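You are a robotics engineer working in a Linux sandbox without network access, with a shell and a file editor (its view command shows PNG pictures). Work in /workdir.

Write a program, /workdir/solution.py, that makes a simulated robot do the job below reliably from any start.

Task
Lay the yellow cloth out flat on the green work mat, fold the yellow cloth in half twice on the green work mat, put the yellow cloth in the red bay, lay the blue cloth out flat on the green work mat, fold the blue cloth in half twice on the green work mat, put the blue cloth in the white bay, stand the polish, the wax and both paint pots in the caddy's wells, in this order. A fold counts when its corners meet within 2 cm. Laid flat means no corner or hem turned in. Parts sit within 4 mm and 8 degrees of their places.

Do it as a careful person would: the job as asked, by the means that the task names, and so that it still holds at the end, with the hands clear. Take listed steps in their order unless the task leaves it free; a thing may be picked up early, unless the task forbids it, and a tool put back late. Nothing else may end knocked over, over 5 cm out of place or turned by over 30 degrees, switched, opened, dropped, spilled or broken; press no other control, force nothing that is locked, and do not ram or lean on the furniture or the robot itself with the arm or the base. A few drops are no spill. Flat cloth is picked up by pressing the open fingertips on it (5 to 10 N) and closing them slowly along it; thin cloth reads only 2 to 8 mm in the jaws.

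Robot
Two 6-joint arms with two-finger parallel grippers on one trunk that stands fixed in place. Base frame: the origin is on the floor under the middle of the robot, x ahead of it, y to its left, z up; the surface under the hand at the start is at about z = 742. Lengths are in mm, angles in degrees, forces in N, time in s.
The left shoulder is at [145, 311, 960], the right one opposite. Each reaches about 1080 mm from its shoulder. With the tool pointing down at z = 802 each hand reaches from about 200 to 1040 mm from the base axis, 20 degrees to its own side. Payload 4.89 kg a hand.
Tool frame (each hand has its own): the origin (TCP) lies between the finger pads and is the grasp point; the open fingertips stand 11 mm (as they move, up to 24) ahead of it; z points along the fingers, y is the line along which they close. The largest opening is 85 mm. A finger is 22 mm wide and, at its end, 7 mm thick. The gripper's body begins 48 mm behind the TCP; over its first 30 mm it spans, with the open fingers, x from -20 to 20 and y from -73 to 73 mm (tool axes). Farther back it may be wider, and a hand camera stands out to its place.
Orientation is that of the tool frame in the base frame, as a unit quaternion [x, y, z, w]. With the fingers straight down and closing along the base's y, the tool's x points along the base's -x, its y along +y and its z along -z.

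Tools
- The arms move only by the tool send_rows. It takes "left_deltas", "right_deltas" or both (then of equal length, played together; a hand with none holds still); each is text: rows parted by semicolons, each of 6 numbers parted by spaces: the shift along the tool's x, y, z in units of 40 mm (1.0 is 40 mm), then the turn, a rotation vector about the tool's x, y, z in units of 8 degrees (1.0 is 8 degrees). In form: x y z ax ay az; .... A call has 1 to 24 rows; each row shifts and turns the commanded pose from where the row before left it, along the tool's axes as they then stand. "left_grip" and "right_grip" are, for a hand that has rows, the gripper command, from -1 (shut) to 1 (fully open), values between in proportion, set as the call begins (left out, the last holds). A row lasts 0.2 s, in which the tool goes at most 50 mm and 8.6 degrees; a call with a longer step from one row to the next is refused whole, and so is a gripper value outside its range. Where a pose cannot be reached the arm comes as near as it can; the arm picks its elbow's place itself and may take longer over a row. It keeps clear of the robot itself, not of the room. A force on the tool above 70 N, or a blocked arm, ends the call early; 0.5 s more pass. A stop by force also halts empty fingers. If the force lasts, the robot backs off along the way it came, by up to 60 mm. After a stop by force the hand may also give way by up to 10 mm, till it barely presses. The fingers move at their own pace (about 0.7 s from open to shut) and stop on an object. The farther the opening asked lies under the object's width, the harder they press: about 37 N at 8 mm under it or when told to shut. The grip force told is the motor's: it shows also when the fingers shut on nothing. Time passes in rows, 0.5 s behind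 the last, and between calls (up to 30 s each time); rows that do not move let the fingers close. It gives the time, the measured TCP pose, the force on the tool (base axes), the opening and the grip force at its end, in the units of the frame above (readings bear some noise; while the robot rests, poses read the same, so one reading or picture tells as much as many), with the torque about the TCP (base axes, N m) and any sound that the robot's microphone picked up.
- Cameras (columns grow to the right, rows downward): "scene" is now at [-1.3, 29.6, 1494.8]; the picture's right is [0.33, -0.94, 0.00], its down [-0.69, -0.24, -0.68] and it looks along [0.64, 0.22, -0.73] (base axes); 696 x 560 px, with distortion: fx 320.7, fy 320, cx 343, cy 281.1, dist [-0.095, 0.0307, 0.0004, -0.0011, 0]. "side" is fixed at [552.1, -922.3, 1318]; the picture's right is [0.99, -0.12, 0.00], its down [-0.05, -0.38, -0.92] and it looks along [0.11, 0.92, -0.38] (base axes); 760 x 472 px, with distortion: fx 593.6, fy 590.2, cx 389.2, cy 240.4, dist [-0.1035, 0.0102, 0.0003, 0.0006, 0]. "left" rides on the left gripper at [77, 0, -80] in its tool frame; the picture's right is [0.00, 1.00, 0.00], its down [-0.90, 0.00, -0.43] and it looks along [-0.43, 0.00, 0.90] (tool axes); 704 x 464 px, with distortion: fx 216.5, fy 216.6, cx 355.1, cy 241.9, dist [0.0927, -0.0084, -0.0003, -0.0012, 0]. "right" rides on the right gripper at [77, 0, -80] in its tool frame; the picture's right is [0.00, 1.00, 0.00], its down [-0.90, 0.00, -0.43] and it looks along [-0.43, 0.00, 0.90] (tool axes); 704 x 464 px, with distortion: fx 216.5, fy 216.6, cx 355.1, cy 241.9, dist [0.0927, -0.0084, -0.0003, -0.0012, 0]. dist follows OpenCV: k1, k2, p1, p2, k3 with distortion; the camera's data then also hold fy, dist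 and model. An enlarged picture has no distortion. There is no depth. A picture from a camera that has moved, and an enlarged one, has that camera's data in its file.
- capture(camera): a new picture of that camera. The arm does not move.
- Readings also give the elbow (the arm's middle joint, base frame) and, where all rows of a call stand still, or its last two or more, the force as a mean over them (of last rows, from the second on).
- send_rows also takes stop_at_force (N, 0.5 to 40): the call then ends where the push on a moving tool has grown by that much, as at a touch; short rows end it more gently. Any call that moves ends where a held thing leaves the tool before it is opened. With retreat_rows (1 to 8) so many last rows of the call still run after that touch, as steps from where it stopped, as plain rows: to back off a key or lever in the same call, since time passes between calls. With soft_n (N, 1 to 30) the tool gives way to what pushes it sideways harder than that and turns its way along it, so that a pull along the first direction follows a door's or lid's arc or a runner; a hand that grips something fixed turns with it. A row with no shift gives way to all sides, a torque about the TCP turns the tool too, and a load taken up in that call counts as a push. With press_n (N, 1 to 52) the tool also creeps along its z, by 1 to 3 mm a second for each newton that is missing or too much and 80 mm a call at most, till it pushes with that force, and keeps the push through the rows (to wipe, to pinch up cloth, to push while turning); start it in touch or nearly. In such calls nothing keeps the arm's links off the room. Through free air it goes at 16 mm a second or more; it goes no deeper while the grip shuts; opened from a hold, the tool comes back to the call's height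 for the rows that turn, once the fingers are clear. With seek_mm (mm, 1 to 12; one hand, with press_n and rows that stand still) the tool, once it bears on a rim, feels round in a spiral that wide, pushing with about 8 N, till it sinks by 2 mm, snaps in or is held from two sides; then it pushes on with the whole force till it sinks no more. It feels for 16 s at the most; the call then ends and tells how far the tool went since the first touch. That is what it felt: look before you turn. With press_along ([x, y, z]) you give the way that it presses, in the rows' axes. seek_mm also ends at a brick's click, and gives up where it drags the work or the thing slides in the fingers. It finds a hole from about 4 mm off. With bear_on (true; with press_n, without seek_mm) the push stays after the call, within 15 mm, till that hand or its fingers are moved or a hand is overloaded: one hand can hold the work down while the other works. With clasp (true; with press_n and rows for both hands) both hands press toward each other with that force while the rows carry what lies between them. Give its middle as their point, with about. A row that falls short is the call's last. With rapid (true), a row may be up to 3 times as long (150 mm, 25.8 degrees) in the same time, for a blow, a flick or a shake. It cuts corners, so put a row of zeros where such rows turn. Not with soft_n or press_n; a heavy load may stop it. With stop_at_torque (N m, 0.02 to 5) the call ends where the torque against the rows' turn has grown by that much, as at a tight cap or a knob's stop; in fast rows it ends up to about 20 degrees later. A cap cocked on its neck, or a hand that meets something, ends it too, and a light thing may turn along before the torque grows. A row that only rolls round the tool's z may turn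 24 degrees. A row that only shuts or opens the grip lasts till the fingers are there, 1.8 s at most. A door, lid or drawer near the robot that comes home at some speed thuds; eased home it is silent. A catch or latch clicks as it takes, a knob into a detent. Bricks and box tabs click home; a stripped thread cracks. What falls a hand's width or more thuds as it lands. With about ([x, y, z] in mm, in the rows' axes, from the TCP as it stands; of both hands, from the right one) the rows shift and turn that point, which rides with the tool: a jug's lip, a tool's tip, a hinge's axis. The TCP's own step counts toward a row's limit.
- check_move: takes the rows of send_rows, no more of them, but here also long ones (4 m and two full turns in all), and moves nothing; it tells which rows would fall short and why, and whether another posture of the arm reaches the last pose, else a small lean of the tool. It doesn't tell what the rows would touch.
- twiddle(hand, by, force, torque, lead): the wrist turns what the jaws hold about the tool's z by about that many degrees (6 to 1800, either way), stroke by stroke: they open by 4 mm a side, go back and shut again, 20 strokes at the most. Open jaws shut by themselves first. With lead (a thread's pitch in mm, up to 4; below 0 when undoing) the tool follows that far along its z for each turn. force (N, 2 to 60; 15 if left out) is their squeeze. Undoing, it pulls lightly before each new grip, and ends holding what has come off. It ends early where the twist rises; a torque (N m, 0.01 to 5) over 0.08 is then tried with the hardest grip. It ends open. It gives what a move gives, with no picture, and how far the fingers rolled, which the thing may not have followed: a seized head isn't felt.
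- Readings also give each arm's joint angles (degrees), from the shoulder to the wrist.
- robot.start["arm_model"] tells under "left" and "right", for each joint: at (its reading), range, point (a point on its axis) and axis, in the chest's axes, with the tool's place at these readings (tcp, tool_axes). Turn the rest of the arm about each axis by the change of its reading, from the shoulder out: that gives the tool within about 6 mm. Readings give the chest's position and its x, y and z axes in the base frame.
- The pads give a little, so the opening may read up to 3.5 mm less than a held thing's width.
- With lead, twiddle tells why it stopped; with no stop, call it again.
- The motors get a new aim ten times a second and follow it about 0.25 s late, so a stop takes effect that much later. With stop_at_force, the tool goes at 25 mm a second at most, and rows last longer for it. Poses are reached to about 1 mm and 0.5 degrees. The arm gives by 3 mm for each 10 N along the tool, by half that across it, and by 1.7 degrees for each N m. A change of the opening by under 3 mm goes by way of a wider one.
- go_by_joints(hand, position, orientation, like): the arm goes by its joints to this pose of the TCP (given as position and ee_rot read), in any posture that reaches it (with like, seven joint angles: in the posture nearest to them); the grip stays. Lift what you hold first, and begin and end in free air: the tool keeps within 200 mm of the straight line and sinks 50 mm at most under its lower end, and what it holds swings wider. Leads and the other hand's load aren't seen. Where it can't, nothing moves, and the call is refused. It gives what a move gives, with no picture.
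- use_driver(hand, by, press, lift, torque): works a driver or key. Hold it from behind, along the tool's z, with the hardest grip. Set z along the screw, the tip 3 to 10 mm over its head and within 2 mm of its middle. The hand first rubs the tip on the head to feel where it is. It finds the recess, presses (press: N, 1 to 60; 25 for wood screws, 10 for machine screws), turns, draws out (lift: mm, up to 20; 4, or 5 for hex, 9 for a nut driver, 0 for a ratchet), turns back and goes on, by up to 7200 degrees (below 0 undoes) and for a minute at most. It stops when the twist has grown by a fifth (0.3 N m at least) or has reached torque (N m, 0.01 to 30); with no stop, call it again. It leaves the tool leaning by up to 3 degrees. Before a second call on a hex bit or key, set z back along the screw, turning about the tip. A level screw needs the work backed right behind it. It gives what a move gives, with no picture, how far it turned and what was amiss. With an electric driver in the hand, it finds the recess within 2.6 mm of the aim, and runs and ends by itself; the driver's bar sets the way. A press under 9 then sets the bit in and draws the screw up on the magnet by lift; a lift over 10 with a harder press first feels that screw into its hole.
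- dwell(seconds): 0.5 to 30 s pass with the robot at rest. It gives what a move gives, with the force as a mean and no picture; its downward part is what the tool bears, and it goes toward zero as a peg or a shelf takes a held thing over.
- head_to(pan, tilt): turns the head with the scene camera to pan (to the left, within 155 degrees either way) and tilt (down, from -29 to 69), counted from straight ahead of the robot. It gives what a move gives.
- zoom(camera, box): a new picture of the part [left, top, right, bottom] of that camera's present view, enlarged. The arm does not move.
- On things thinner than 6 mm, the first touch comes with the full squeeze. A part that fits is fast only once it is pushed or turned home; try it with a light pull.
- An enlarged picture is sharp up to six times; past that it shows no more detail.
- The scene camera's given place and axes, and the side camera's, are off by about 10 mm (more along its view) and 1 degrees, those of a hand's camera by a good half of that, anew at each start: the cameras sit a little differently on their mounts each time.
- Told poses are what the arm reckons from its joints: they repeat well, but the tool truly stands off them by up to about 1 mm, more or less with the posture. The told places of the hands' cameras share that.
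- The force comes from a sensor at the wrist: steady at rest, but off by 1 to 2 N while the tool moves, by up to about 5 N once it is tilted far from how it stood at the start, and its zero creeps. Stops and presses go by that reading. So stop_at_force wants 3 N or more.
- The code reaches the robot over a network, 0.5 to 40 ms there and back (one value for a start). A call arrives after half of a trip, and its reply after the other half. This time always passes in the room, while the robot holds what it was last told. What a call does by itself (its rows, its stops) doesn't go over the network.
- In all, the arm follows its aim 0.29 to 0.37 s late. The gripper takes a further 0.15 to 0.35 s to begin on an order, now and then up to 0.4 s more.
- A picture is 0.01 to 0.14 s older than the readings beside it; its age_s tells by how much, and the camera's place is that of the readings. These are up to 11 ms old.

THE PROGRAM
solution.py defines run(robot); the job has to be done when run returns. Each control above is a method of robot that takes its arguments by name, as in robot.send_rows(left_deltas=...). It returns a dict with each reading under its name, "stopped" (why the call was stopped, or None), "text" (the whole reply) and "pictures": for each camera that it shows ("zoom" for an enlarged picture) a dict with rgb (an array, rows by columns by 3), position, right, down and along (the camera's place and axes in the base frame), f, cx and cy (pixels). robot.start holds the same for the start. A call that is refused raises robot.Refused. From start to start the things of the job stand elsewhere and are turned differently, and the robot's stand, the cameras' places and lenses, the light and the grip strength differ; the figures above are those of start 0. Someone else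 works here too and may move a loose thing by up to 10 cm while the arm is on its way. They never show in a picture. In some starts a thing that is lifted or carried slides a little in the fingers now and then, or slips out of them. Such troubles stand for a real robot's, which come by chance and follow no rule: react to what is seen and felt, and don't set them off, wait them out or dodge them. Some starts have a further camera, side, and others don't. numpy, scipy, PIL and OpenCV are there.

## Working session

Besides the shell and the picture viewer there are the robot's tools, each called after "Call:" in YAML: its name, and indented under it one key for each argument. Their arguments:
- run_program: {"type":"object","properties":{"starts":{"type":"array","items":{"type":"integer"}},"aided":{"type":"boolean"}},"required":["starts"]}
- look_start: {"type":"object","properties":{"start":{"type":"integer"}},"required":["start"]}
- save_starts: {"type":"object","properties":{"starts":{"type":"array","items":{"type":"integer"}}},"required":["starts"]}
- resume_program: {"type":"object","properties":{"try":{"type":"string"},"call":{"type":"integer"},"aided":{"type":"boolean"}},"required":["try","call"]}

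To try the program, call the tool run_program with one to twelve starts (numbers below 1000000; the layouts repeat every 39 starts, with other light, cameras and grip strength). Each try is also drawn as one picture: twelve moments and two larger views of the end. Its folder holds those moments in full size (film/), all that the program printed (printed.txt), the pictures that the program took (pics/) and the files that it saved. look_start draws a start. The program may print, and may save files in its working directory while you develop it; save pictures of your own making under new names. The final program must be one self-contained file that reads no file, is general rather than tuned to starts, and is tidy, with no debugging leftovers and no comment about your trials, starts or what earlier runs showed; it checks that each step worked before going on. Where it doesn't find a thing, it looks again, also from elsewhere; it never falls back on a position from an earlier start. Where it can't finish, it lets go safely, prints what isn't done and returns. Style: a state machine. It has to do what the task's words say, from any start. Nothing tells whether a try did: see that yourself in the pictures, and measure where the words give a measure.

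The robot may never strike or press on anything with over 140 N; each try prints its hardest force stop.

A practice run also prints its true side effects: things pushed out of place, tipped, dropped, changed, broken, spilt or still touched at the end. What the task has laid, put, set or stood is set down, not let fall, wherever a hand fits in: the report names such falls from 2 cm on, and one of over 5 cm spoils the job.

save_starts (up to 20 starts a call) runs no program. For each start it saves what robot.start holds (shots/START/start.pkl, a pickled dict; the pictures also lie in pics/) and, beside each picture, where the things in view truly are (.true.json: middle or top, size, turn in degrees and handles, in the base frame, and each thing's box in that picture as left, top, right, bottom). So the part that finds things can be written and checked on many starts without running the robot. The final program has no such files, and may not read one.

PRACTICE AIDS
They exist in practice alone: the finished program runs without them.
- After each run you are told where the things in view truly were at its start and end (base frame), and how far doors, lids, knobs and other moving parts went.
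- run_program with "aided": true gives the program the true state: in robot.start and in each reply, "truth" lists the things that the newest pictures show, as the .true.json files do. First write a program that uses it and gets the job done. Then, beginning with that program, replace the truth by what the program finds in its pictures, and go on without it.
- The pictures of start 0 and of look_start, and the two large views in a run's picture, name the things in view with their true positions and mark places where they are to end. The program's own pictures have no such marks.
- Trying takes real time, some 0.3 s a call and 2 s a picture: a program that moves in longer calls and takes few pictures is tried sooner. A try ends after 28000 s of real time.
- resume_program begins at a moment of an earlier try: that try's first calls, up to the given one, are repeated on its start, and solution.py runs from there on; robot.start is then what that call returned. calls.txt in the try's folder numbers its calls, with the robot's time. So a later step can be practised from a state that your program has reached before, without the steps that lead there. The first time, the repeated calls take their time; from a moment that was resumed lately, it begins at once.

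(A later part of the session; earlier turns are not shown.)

```bash
cd /workdir && ls src dev | head -100 && wc -l src/*.py && cat dev/mk.sh dev/main.py dev/dbg.py
```

```text
dev:
corners.py
cstat.py
dbg.py
e1.py
e10.py
e11.py
e12.py
e13.py
e14.py
e15.py
e16.py
e17.py
e18.py
e19.py
e2.py
e20.py
e21.py
e22.py
e23.py
e24.py
e25.py
e26.py
e27.py
e28.py
e29.py
e3.py
e30.py
e31.py
e32.py
e33.py
e34.py
e35.py
e36.py
e37.py
e38.py
e39.py
e4.py
e40.py
e41.py
e42.py
e43.py
e44.py
e45.py
e5.py
e6.py
e7.py
e8.py
e9.py
ear.py
ed.py
kin.py
last.sh
ld.py
lib0.py
lib1.py
lib2.py
lib3.py
lib4.py
log.sh
looks.py
main.py
mk.sh
mock.py
montage.py
own.py
pick.py
res.py
res2.py
seq.py
sol.py
squares.py
story.py
strips.py
tab.py
tab2.py
tagged.py
tail.sh
vis.py

src:
a_core.py
b_survey.py
c_things.py
d_outline.py
e_bench.py
f_cloth.py
g_job.py
  346 src/a_core.py
  111 src/b_survey.py
  101 src/c_things.py
  101 src/d_outline.py
  262 src/e_bench.py
  477 src/f_cloth.py
  228 src/g_job.py
 1626 total
#!/bin/bash
cd /workdir; cat src/*.py dev/dbg.py "$@" > solution.py; python3 -m pyflakes solution.py 2>/dev/null | head; python3 -c "import ast;ast.parse(open('/workdir/solution.py').read())"; date
def run(robot):
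    Job(Spy(robot)).run()

import pickle, time
np.set_printoptions(suppress=True, precision=1, linewidth=200)
class Spy:
    """dev wrapper: counts calls, keeps truth, saves pictures"""
    def __init__(s, robot):
        SPY.append(s); s._r=robot; s.start=robot.start; s.Refused=robot.Refused; s.calls=0; s.truth={}; s.last=dict(robot.start); s.pots=[]
        s._note(robot.start,'start')
        if 'left_position' not in s.start:
            s.start=dict(s.dwell(seconds=0.5))
    def _note(s,rep,name):
        s.last.update(rep)
        T=rep.get('truth') or []
        for t in T: s.truth[t['name']]=t
        if T: s.pots=[t for t in T if t['name']=='paint pot'] or s.pots
        for c,p in (rep.get('pictures') or {}).items():
            d=dict(p); d['rgb']=cv2.imencode('.png',np.ascontiguousarray(p['rgb'][...,::-1]))[1]
            d['truth']=dict(s.truth); d['pots']=s.pots; d['tag']=getattr(s,'tag','') if 'tag' in s.__dict__ else ''
            d['readings']={k:v for k,v in s.last.items() if k.startswith(('left_','right_','time'))}
            pickle.dump(d,open(f'c{s.calls:04d}_{c}.pkl','wb'))
    def __getattr__(s,n):
        f=getattr(s._r,n)
        def g(**kw):
            rep=f(**kw); s.calls+=1; s._note(rep,n)
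            if n=='send_rows':
                o={k:v for k,v in kw.items() if 'deltas' not in k}
                for h in HANDS:
                    if h+'_deltas' in kw:
                        r=np.array([x.split() for x in kw[h+'_deltas'].split(';')],float)
                        print(s.calls,rep['time_s'],h[0],len(r),r[:,:3].sum(0)*40,o,'->',np.array(rep[h+'_position'])-[0,0,766],'F',rep[h+'_wrist_force'],'m',rep.get(h+'_mean force',[0,0,'-'])[2],'w',rep[h+'_width'],(rep['stopped'] or '')[:60],file=TRACE,flush=True)
                x=[l for l in rep['text'].split('\n') if l and not l.startswith(('left_','right_','chest','head','time','stops so')) and 'joints allow' not in l and 'as was asked' not in l]
                if x: DBG('      TEXT',x)
            return rep
        return g
    def st(s,h,tag=''):
        L=s.last; print(tag,'c',s.calls,'t',L['time_s'],h[0],L[h+'_position'],'F',L[h+'_wrist_force'],'w',L[h+'_width'])
    def cl(s,n='yellow cloth',tag=''):
        t=s.truth[n]; print('   ',tag,'c',s.calls,np.array(t['own_corners']).astype(int).tolist(),t['lies_open'],t['top_z']); return np.array(t['own_corners'])
LOG=open('log.txt','w')
SPY=[]; TRACE=open('trace.txt','w')
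def DBG(*a):
    s=SPY[0] if SPY else None
    print(f'[{s.calls} {s.last["time_s"]:.0f}s]' if s else '',*a,file=LOG,flush=True)
def TIPS(S,tag,hand='left',box=(280,205,430,345)):
    S.tag='t '+tag; S.zoom(camera=hand,box=list(box)); S.tag=''
def OC(S,col='yellow'):
    return np.array(S.truth[col+' cloth']['own_corners'])-[0,0,742]
def pairs(c):
    D=np.linalg.norm(c[:,None]-c,axis=-1); return np.array([D[0,1],D[1,2],D[2,3],D[3,0],D[0,2],D[1,3]]).round().astype(int)
def TRUE(C,tag):
    S=SPY[0]; TIPS(S,tag); TIPS(S,tag,'right')
    if C.colour+' cloth' in S.truth: c=OC(S,C.colour); DBG('  ',tag,[C.arms.width(h) for h in HANDS],pairs(c),'z',c[:,2])
def NOTE(J,last,nxt):
    S=SPY[0]; B=J.bench; n=last.__name__
    pickle.dump((B.eye.mount,B.mat.centre,B.mat.yaw,B.caddy.centre,B.caddy.yaw,[s.place for s in B.supplies]),open('state.pk' if J.cloths else 'state2.pk','wb')) if B.caddy else 0
    if nxt and J.cloths and J.cloth.outline and (n in('inspect','check_square') or last==nxt and n=='check_bay'):
        o=J.cloth.outline; t=S.truth.get(J.cloth.colour+' cloth')
        c=OC(S,J.cloth.colour) if t else None; big=o.open>.85 or n!='inspect'
        DBG(J.cloth.colour[0].upper(),n,'>',nxt.__name__,f'{o.open:.2f}',*((o.sides.round(),o.gaps.round(),f'u{100*J.cloth.unevenness():.1f}') if big else ()),'T',*((t['lies_open'],'' if not big else np.linalg.norm(c[:,None,:2]-o.corners,axis=-1).min(0).round() if n=='inspect' else pairs(c).max()) if t else ()))
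    t=S.truth.get('polishing caddy')
    if t:
        c=np.array(t['centre'][:2])
        if not CAD or norm(CAD[-1]-c)>2: CAD.append(c); len(CAD)>1 and DBG('   CADDY moved',c-CAD[-2],'in',n,'believed',B.caddy.centre-c)
    if n=='stow': DBG('stow',[s.stowed for s in B.supplies])
    return S.last['time_s']>TMAX or STOP(J,n,nxt and nxt.__name__)
CAD=[]
def STRIP(J,k):
    S=SPY[0]; C=J.cloth; K=J.bench.caddy; t=C.colour+' cloth' in S.truth
    DBG('   strip',K.offsets(k).ravel().round(),np.linalg.norm(np.diff(k,axis=0),axis=1).round(),C.outline.gaps[1:].round(),*(('T',np.sort(pairs(OC(S,C.colour)))[:2],np.c_[K.offsets(OC(S,C.colour)[:,:2]),OC(S,C.colour)[:,2]].round().ravel()) if t else ()))
TMAX=1100; STOP=lambda J,a,b:False
def IMB(C,G,k):
    A=C.arms; m={h:(tool_frame(A.pose(h))[1].T@A.readings[h+'_moment'])[0] for h in G}
    C.imb={h:round(100*(m[h]-C.imb[h])) for h in G} if k else m
SLOW=False
```

```bash
cd /workdir && cat src/a_core.py src/g_job.py
```

```text
import itertools
from collections import Counter, namedtuple
from contextlib import suppress

import cv2
import numpy as np
from scipy.ndimage import gaussian_filter1d, maximum_filter1d
from scipy.optimize import least_squares
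from scipy.spatial.transform import Rotation

LEFT, RIGHT = "left", "right"
HANDS = (LEFT, RIGHT)
MAT_Z = 742.0
MAT_HALF = np.array([227.0, 309.0])
WALL_OFFSET = 545.0             # from the mat's middle to the wall on its left
TIP = 24.0                      # the shut fingertips' lead over the TCP
CLEAR = 115.0                   # fingertips so high pass over all that stands on the table
SQUARE = np.array([[-1.0, -1.0], [1.0, -1.0], [1.0, 1.0], [-1.0, 1.0]])


# ---------------------------------------------------------------- geometry

def norm(v):
    return float(np.linalg.norm(v))


def unit(v):
    return np.asarray(v, float) / max(norm(v), 1e-9)


def bearing(v):
    return float(np.degrees(np.arctan2(v[1], v[0])))


def heading(degrees):
    return np.array([np.cos(np.radians(degrees)), np.sin(np.radians(degrees))])


def across(v):
    """The plane vector turned by a quarter turn to the left."""
    return np.array([-v[1], v[0]])


def wrap(degrees, period=360.0):
    return (degrees + period / 2) % period - period / 2


def turned(points, degrees):
    x = heading(degrees)
    return np.asarray(points, float) @ np.array([x, across(x)])


def gap_to_segment(points, a, b):
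    points = np.asarray(points, float)
    share = np.clip((points - a) @ (b - a) / max(norm(b - a) ** 2, 1e-9), 0, 1)
    return np.linalg.norm(points - a - share[..., None] * (b - a), axis=-1)


def at_height(points, height):
    """Plane points as points in space, so high over the mat."""
    points = np.asarray(points, float)
    z = np.broadcast_to(MAT_Z + height, points.shape[:-1])
    return np.concatenate([points, z[..., None]], axis=-1)


def pose(xy, height, yaw=0.0, pitch=0.0, roll=0.0):
    """A hand's pose: the place of the shut fingertips, their height over the mat, and angles.

    At yaw 0 the fingers close along y and the camera is on the robot's side. Pitch swings the
    fingertips forward about the closing line, roll swings them to the left along it.
    """
    return np.array([xy[0], xy[1], height, yaw, pitch, roll], float)


def raised(p, by):
    return p + np.array([0, 0, by, 0, 0, 0])


def shifted(p, by):
    return p + np.array([by[0], by[1], 0, 0, 0, 0])


RIGHT_REST = pose([400, -400], 200, 60)
DOWNWARD = np.diag([-1.0, 1.0, -1.0])
HAND_BALLS = np.array([[0, 0, 8, 25], [0, 0, -30, 48], [0, 0, -70, 62], [0, 0, -130, 48], [0, 0, -185, 50],
                       [0, 0, -242, 65], [77, 0, -80, 35]], float)      # in the tool's axes, with radius


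def tool_frame(p):
    """The TCP and the tool's axes for a pose."""
    axes = Rotation.from_euler("ZYX", [p[3], -p[4], p[5]], degrees=True).as_matrix() @ DOWNWARD
    return at_height(p[:2], p[2]) - TIP * axes[:, 2], axes


def tilted(p, lean):
    """The pose with the fingertips swung toward a plane direction, by its length in degrees."""
    turn = Rotation.from_rotvec([lean[1], -lean[0], 0], degrees=True).as_matrix()
    yaw, nod, roll = Rotation.from_matrix(turn @ tool_frame(p)[1] @ DOWNWARD).as_euler("ZYX", degrees=True)
    return pose(p, p[2], p[3] + wrap(yaw - p[3]), -nod, roll)


def heel(p):
    """How far the lowest edge of the shut fingertips lies under their middle."""
    return np.abs(tool_frame(p)[1][2, :2]) @ [11, 7]


def arm_shape(hand, p):
    """The arm's azimuth, its stretch from shoulder to wrist, and the wrist housing's outer and inner end."""
    side = 1 if hand == LEFT else -1
    shoulder = np.array([60.0, 420.0 * side, 960.0])
    tcp, axes = tool_frame(p)
    wrist = tcp - 242 * axes[:, 2] - shoulder
    azimuth = bearing(wrist) + side * np.degrees(np.arcsin(134 / max(norm(wrist[:2]), 134)))
    lateral = np.append(heading(azimuth + 90), 0)
    housing = wrist + 134 * side * lateral - 100 * unit(np.cross(axes[:, 2], lateral))
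    return azimuth, norm(housing), shoulder + housing, shoulder + housing - 134 * side * lateral


def hand_gap(poses):
    """The room between the two hands, each taken as a chain of balls."""
    chains = []
    for hand, p in poses.items():
        tcp, axes = tool_frame(p)
        chains.append(np.vstack([tcp + HAND_BALLS[:, :3] @ axes.T, *arm_shape(hand, p)[2:]]))
    radii = np.append(HAND_BALLS[:, 3], [65, 55])
    return (np.linalg.norm(chains[0][:, None] - chains[1], axis=-1) - radii[:, None] - radii).min()


# ---------------------------------------------------------------- the arms

class Setback(Exception):
    """A step did not come off; the job goes on from a fresh look."""


class Slipped(Setback):
    """What a hand held has left it."""


class Arms:
    """Moves the hands through poses and keeps the newest readings."""

    def __init__(self, robot):
        self.robot = robot
        self.readings = dict(robot.start)
        self.aims = {hand: self.pose(hand) for hand in HANDS}
        self.wall_y = np.inf

    def width(self, hand):
        return self.readings[hand + "_width"]

    def force(self, hand):
        """The force on the hand; as a mean, where the last call ended at rest."""
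        return np.array(self.readings.get(hand + "_mean force", self.readings[hand + "_wrist_force"]), float)

    def pose(self, hand):
        axes = Rotation.from_quat(self.readings[hand + "_ee_rot"]).as_matrix()
        tips = np.array(self.readings[hand + "_position"]) + TIP * axes[:, 2]
        yaw, nod, roll = Rotation.from_matrix(axes @ DOWNWARD).as_euler("ZYX", degrees=True)
        p = pose(tips, tips[2] - MAT_Z, yaw, -nod, roll)
        azimuth = arm_shape(hand, p)[0]
        p[3] = azimuth + wrap(yaw - azimuth)
        return p

    def reaches(self, hand, p):
        """Whether the arm gets to the pose, with wrist, fingers and camera clear of the wall."""
        azimuth, stretch, housing, _ = arm_shape(hand, p)
        tcp, axes = tool_frame(p)
        outermost = max(housing[1] + 75, (tcp + axes @ [90, 0, -90])[1] + 40,
                        (tcp - 242 * axes[:, 2])[1] + 70, tcp[1] + 80)
        untwisted = np.cross(axes[:, 2], np.append(heading(azimuth - 90), 0))
        twist = p[3] - azimuth + wrap(bearing(untwisted @ axes) - p[3] + azimuth)
        return 150 < stretch < 805 and abs(twist) < 170 and outermost < self.wall_y

    def leaned(self, hand, p):
        """The pose, with the tool leaning as far from or toward the arm's base as reach needs."""
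        radial = np.r_[0, 0, 0, 0, heading(arm_shape(hand, p)[0] - p[3])]
        for lean in sorted(range(-44, 45, 4), key=abs):
            if self.reaches(hand, p + lean * radial):
                return p + lean * radial
        return None

    def pitched(self, hand, poses, most=32):
        """The poses with the least common pitch that brings them all within reach."""
        for pitch in sorted(range(-most, most + 1, 4), key=abs):
            tried = [p + [0, 0, 0, 0, pitch, 0] for p in poses]
            if all(self.reaches(hand, p) for p in tried):
                return tried
        return None

    def follow(self, stations, step=45.0, opening=None, rest=1, **options):
        """Takes the hands through stations ({hand: pose}, optionally with its own "step").

        Returns why the robot stopped early, if that was asked for; other stops are setbacks.
        """
        hands = [h for h in HANDS if any(h in station for station in stations)]
        tracks = {h: [self.aims[h]] for h in hands}
        for station in stations:
            ends = {h: (tracks[h][-1], station.get(h, tracks[h][-1])) for h in hands}
            count = max(max(norm(b[:3] - a[:3]) / station.get("step", step),
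                            np.abs(b[3:] - a[3:]).sum() / 8.4) for a, b in ends.values())
            for h, (a, b) in ends.items():
                tracks[h].extend(np.linspace(a, b, int(np.ceil(count)) + 1)[1:])
        tracks = {h: track + [track[-1]] * rest for h, track in tracks.items()}
        for first in range(0, len(tracks[hands[0]]) - 1, 24):
            why = self._send({h: track[first:first + 25] for h, track in tracks.items()}, opening, options)
            if why and "as was asked" in why:
                return why
            if why:
                raise (Slipped if "left the tool" in why else Setback)(why)
        return None

    def move(self, hand, *poses, **options):
        return self.follow([{hand: p} for p in poses], **options)

    def travel(self, goals, opening=None, rest=1):
        """Takes hands up, over the things on the table and down to their goals ({hand: pose})."""
        def aloft(hand, p):
            high = raised(p, max(CLEAR - p[2], 0))
            leaned = self.leaned(hand, high)
            return high if leaned is None else leaned

        self.follow([{h: aloft(h, self.aims[h]) for h in goals},
                     {h: aloft(h, p) for h, p in goals.items()}, goals], opening=opening, rest=rest)

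    def stay(self, hands, rows=1, opening=None, **options):
        """Holds still, while the fingers move or the tool presses."""
        return self.follow([{h: self.aims[h] for h in hands}], opening=opening, rest=rows, **options)

    def withdraw(self, hands, opening=30.0):
        """Opens the fingers, draws them back along themselves and lifts them."""
        self.stay(hands, 3, opening=opening)
        back = {h: self.aims[h] - np.r_[tool_frame(self.aims[h])[1][:, 2] * 30, 0, 0, 0] for h in hands}
        self.follow([back, {h: raised(p, 25) for h, p in back.items()}], step=15, rest=0)

    def feel(self, hand, goal, step, force):
        """Moves till the goal or a touch that a second try confirms; tells whether it touched."""
        touch = None
        while self.move(hand, goal, step=step, stop_at_force=force):
            if touch is not None and norm(self.pose(hand)[:3] - goal[:3]) > norm(touch - goal[:3]) - 1.5:
                return True
            touch = self.pose(hand)[:3]
        return False

    @staticmethod
    def _deltas(tracks):
        texts = {}
        for hand, track in tracks.items():
            frames = [tool_frame(p) for p in track]
            rows = [np.r_[axes.T @ (to - tcp) / 40,
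                          Rotation.from_matrix(axes.T @ to_axes).as_rotvec(degrees=True) / 8]
                    for (tcp, axes), (to, to_axes) in zip(frames, frames[1:])]
            texts[hand + "_deltas"] = "; ".join(" ".join(f"{v:.4f}" for v in row) for row in rows)
        return texts

    def _send(self, tracks, opening, options):
        call = {**self._deltas(tracks), **options}
        if opening is not None:
            call.update({hand + "_grip": float(np.clip(opening / 42.5 - 1, -1, 1)) for hand in tracks})
        reply = self.robot.send_rows(**call)
        self.readings = reply
        self.aims.update({hand: track[-1] for hand, track in tracks.items()})
        short = max(norm(self.pose(hand)[:3] - self.aims[hand][:3]) for hand in tracks)
        for hand in HANDS:
            reached = self.pose(hand)
            if hand in tracks and not reply["stopped"] and norm(reached - self.aims[hand]) > 7: DBG('   SHORT', hand, self.aims[hand], reached - self.aims[hand])
            if reply["stopped"] or norm(reached - self.aims[hand]) > 3.5 + 0.6 * norm(self.force(hand)):
                self.aims[hand] = reached
        return reply["stopped"] or ("an arm fell short of its aim" if short > 20 else None)


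# ---------------------------------------------------------------- pictures

class View:
    """A picture with its camera; mount corrects the told place and axes (mm, degrees)."""

    def __init__(self, picture, mount=np.zeros(6)):
        self.picture = picture
        told = np.column_stack([picture["right"], picture["down"], picture["along"]])
        self.place = np.asarray(picture["position"]) + told @ mount[:3]
        self.axes = told @ Rotation.from_rotvec(mount[3:], degrees=True).as_matrix()
        self.focal = np.array([picture["f"], picture.get("fy", picture["f"])])
        self.centre = np.array([picture["cx"], picture["cy"]])
        self.dist = np.asarray(picture.get("dist", np.zeros(5)), float)
        self.rgb = np.ascontiguousarray(picture["rgb"])
        self.size = np.array(self.rgb.shape[1::-1])

    def _distort(self, ideal):
        k1, k2, p1, p2, k3 = self.dist
        x, y = ideal[..., 0], ideal[..., 1]
        r2 = np.minimum(x * x + y * y, 5.0)
        gain = 1 + r2 * (k1 + r2 * (k2 + r2 * k3))
        return np.stack([x * gain + 2 * p1 * x * y + p2 * (r2 + 2 * x * x),
                         y * gain + 2 * p2 * x * y + p1 * (r2 + 2 * y * y)], axis=-1)

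    def pixels(self, points):
        local = (np.asarray(points, float) - self.place) @ self.axes
        ideal = np.clip(local[..., :2] / np.maximum(local[..., 2:], 1e-3), -20, 20)
        return self._distort(ideal) * self.focal + self.centre

    def ground(self, pixels, height=0.0):
        """Where the pixels' rays meet the level so high over the mat."""
        seen = (np.asarray(pixels, float) - self.centre) / self.focal
        ideal = seen.copy()
        for _ in range(12 if self.dist.any() else 0):
            ideal += 0.8 * (seen - self._distort(ideal))
        rays = ideal @ self.axes[:, :2].T + self.axes[:, 2]
        drop = np.minimum(rays[..., 2:], -1e-3)
        return self.place[:2] + rays[..., :2] * (MAT_Z + height - self.place[2]) / drop

    def shows(self, points):
        """Which of the points lie within the picture."""
        uv = self.pixels(points)
        return ((uv > 2) & (uv < self.size - 3)).all(axis=-1)

    def sample(self, points, image=None, outside=0):
        """The picture's values (or those of an image like it) at a 2-D array of points."""
        uv = self.pixels(points).astype(np.float32)
        return cv2.remap(self.rgb if image is None else image, uv[..., 0], uv[..., 1],
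                         cv2.INTER_LINEAR, borderValue=outside)


class Eye:
    """The left hand's camera."""

    def __init__(self, arms):
        self.arms = arms
        self.mount = np.zeros(6)
        self.lens = arms.robot.capture(camera=LEFT)["pictures"][LEFT]
        tcp, axes = tool_frame(arms.pose(LEFT))
        self.seat = {name: axes.T @ self.lens[name] for name in ("right", "down", "along")}
        self.offset = axes.T @ (self.lens["position"] - tcp)

    def whole(self):
        return View(self.arms.robot.capture(camera=LEFT)["pictures"][LEFT], self.mount)

    def enlarged(self, centre, half, height=0.0):
        """An enlarged picture of the level square round the centre."""
        tcp, axes = tool_frame(self.arms.pose(LEFT))
        camera = {**self.lens, **{name: axes @ v for name, v in self.seat.items()},
                  "position": tcp + axes @ self.offset}
        view = View(camera, self.mount)
        pixels = view.pixels(at_height(centre + half * SQUARE, height))
        low = np.clip(pixels.min(axis=0), 0, view.size - 40)
        high = np.clip(pixels.max(axis=0), low + 40, view.size)
        reply = self.arms.robot.zoom(camera=LEFT, box=[int(v) for v in (*low, *high)])
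        return View(reply["pictures"]["zoom"], self.mount)


# ---------------------------------------------------------------- the job

MOST_STEPS, MOST_SETBACKS, MOST_LIFTS, MOST_FOLDS = 500, 30, 40, 5


def is_spread(outline):
    """Whether the cloth lies open and four-sided, if perhaps with pleats or a corner turned in."""
    filled = outline.open * SIDE ** 2 / max(cv2.contourArea(outline.corners.astype(np.float32)), 1)
    shorter, longer = sorted((outline.sides[::2].min(), outline.sides[1::2].min()))
    return outline.open > 0.76 and filled > 0.94 and outline.gaps.max() < 33 and shorter > 185 and longer > 222


def is_taut(outline):
    return outline.open > 0.985 and np.abs(outline.sides - SIDE - 4).max() < 11.5


def lies_at(outline, frame, tolerances):
    """Whether the cloth is within so many mm along and across the table, and degrees, of a frame."""
    return (np.abs([*(outline.frame.centre - frame.centre), outline.frame.yaw - frame.yaw]) < tolerances).all()


def is_strip(corners, gaps):
    sides = np.linalg.norm(np.diff(corners, axis=0), axis=1)
    return (np.abs(sides - [246, 125]) < 18).all() and gaps[1:3].max() < 14


def is_square(cloth):
    """Whether the layers lie on one another: none sticks out, and no hem shows far inside the rim."""
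    outline = cloth.outline
    return (outline is not None and np.abs(outline.sides - 125).max() < 14 and outline.gaps[:3].max() < 14
            and cloth.unevenness() < 0.048)


class Job:
    """The state machine: each state is a method that does one step and returns the next state."""

    def __init__(self, robot):
        self.robot = robot
        self.arms = Arms(robot)
        self.bench = Bench(self.arms)
        self.cloths = [Cloth(self.bench, colour) for colour in BAYS]
        self.flaws = []

    @property
    def cloth(self):
        return self.cloths[0]

    def run(self):
        state, setbacks = self.survey, 0
        for _ in range(MOST_STEPS):
            try:
                last = state  # DBG
                state = state()
                if NOTE(self, last, state): return  # DBG
            except (Setback, self.robot.Refused) as trouble:
                DBG('SETBACK', state.__name__, str(trouble)[:90], *[(self.arms.pose(h).round(), self.arms.width(h)) for h in HANDS])
                setbacks += 1
                state = self.recover
            if state is None or setbacks > MOST_SETBACKS:
                break
        self.finish()

    def survey(self):
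        self.bench.survey()
        return self.clear_mat

    def clear_mat(self):
        bench = self.bench
        if any(s.place is None for s in bench.supplies):
            bench.locate_supplies(bench.overviews())
        if not bench.in_the_way():
            return self.inspect
        bench.park(min(bench.in_the_way(), key=lambda s: (s.kind is not POLISH, -s.place[0])))
        return self.clear_mat

    def inspect(self):
        """Looks at the cloth and picks the step that brings it nearer to lying flat."""
        cloth = self.cloth
        outline = cloth.find()
        cloth.centre = outline.frame.centre
        x, y = self.bench.mat.offsets(cloth.centre)
        step = self.touch_up(outline) if is_spread(outline) and abs(x) < 130 and -20 < y < 250 else None
        if step is not None:
            cloth.touch_ups[step] += 1
            return step
        if cloth.lifts > MOST_LIFTS:
            return None
        return self.trail if y > 280 else self.spread

    def touch_up(self, outline):
        """The next step for a cloth that lies open, unless it has to be laid anew."""
        cloth, tried = self.cloth, self.cloth.touch_ups
        turned_in = outline.gaps.max() > (10.5 if tried[self.turn_out] else 8.5)
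        wrinkled = not is_taut(outline) or outline.open < 1.008 and tried[self.stretch] < 2
        if cloth.sense and wrinkled:
            return self.smooth
        if turned_in and outline.open > 0.97 and tried[self.turn_out] < 3 and tried[self.to_brink] < 6:
            return self.turn_out if lies_at(outline, cloth.brink(), [30, 14, 15]) else self.to_brink
        if not lies_at(outline, cloth.home(), [75, 40, 15]):
            return self.to_home if tried[self.to_home] < 3 else None
        if wrinkled and tried[self.stretch] < 3:
            return self.stretch
        cloth.near_misses += wrinkled or turned_in
        if (wrinkled or turned_in) and (cloth.near_misses < 5 or outline.open < 0.95) or tried[self.fold_once] > 1:
            return None
        if wrinkled or turned_in:
            self.flaws.append(f"the {cloth.colour} cloth did not come to lie quite flat")
        return self.fold_once

    def trail(self):
        self.cloth.trail(*self.cloth.choose_point())
        return self.inspect

    def spread(self):
        choice = self.cloth.choose_pair()
        if choice is None:
            return self.trail
        self.cloth.spread(*choice)
        return self.inspect

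    def smooth(self):
        self.cloth.smooth()
        return self.inspect

    def stretch(self):
        self.cloth.stretch()
        return self.inspect

    def to_brink(self):
        self.cloth.glide(self.cloth.brink())
        return self.inspect

    def to_home(self):
        self.cloth.glide(self.cloth.home())
        return self.inspect

    def turn_out(self):
        self.cloth.turn_out()
        return self.inspect

    def fold_once(self):
        self.bench.check_caddy()
        self.cloth.fold_once()
        return self.fold_twice

    def fold_twice(self):
        cloth = self.cloth
        cloth.folds += 1
        corners = cloth.look_at_strip()
        STRIP(self, corners)  # DBG
        if not is_strip(corners, cloth.outline.gaps) and cloth.folds < MOST_FOLDS:
            self.arms.withdraw([RIGHT])
            return self.inspect
        cloth.fold_twice(corners)
        return self.check_square

    def check_square(self):
        cloth = self.cloth
        cloth.centre = np.mean([self.arms.pose(h)[:2] for h in HANDS], axis=0) + [10, -55]
        if cloth.look(cloth.centre, 130, 200, 6) is None or cloth.outline.open > 0.35:
            return self.inspect
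        return self.put_away if is_square(cloth) or cloth.folds >= MOST_FOLDS else self.trail

    def put_away(self):
        self.cloth.put_away()
        return self.check_bay

    def check_bay(self):
        cloth, bay = self.cloth, self.cloth.bay()
        outline = cloth.look(bay.centre, 120, 200, 10)
        NOTE(self, self.check_bay, self.check_bay); DBG('   bay', outline and (bay.offsets(outline.rim).min(0), bay.offsets(outline.rim).max(0)))  # DBG
        if outline is None or np.abs(bay.offsets(outline.rim)).max() > BAY_HALF + 5:
            return self.inspect
        if not is_square(cloth):
            if cloth.folds < MOST_FOLDS:
                return self.trail
            self.flaws.append(f"the corners of the {cloth.colour} cloth may not meet within 2 cm")
        self.cloths.pop(0)
        return self.inspect if self.cloths else self.stow

    def stow(self):
        bench = self.bench
        supply = next((s for s in bench.supplies if not s.stowed), None)
        if supply is None:
            return None
        if supply.place is None:
            bench.locate_supplies(bench.overviews())
        if supply.place is None:
            raise Setback(f"the {supply.kind.name} is not to be seen")
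        bench.stow(supply)
        return self.stow

    def recover(self):
        if self.bench.caddy is None:
            return self.survey
        self.release()
        return self.clear_mat if self.cloths else self.stow

    def release(self):
        """Sets down what the hands hold, lets go of it, and parts the hands."""
        arms, mat = self.arms, self.bench.mat
        shut = {h: arms.pose(h) for h in HANDS if arms.width(h) < 15}
        if any(arms.width(h) > 0.5 and p[2] > 40 for h, p in shut.items()):
            room = min(min(mat.offsets(p[:2])[0] + 150, p[2]) for p in shut.values())
            with suppress(Setback):
                arms.follow([{h: np.r_[p[:2] - turned([max(room, 0), 0], mat.yaw), 30, p[3:]]
                              for h, p in shut.items()}], step=20)
        self.bench.put_down()
        for hand in HANDS:
            with suppress(Setback):
                if arms.width(hand) < 60:
                    arms.withdraw([hand], arms.width(hand) + 22)
        if hand_gap(arms.aims) < 30:
            arms.move(RIGHT, raised(shifted(arms.aims[RIGHT], [0, -140]), 60), step=20)

    def finish(self):
        """Takes the hands clear, and tells what is not done."""
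        with suppress(Setback, self.robot.Refused):
            if self.bench.caddy is not None:
                self.release()
                self.arms.travel({LEFT: self.bench.vantage(self.bench.mat.at([-40, 200]), 220),
                                  RIGHT: self.bench.aside()}, 85)
        self.flaws += [f"the {cloth.colour} cloth is not folded and in its bay" for cloth in self.cloths]
        self.flaws += [f"the {s.kind.name} is not in its well" for s in self.bench.supplies if not s.stowed]
        DBG('END', self.flaws)
        print("Not done: " + "; ".join(dict.fromkeys(self.flaws)) if self.flaws else "Done.")
```

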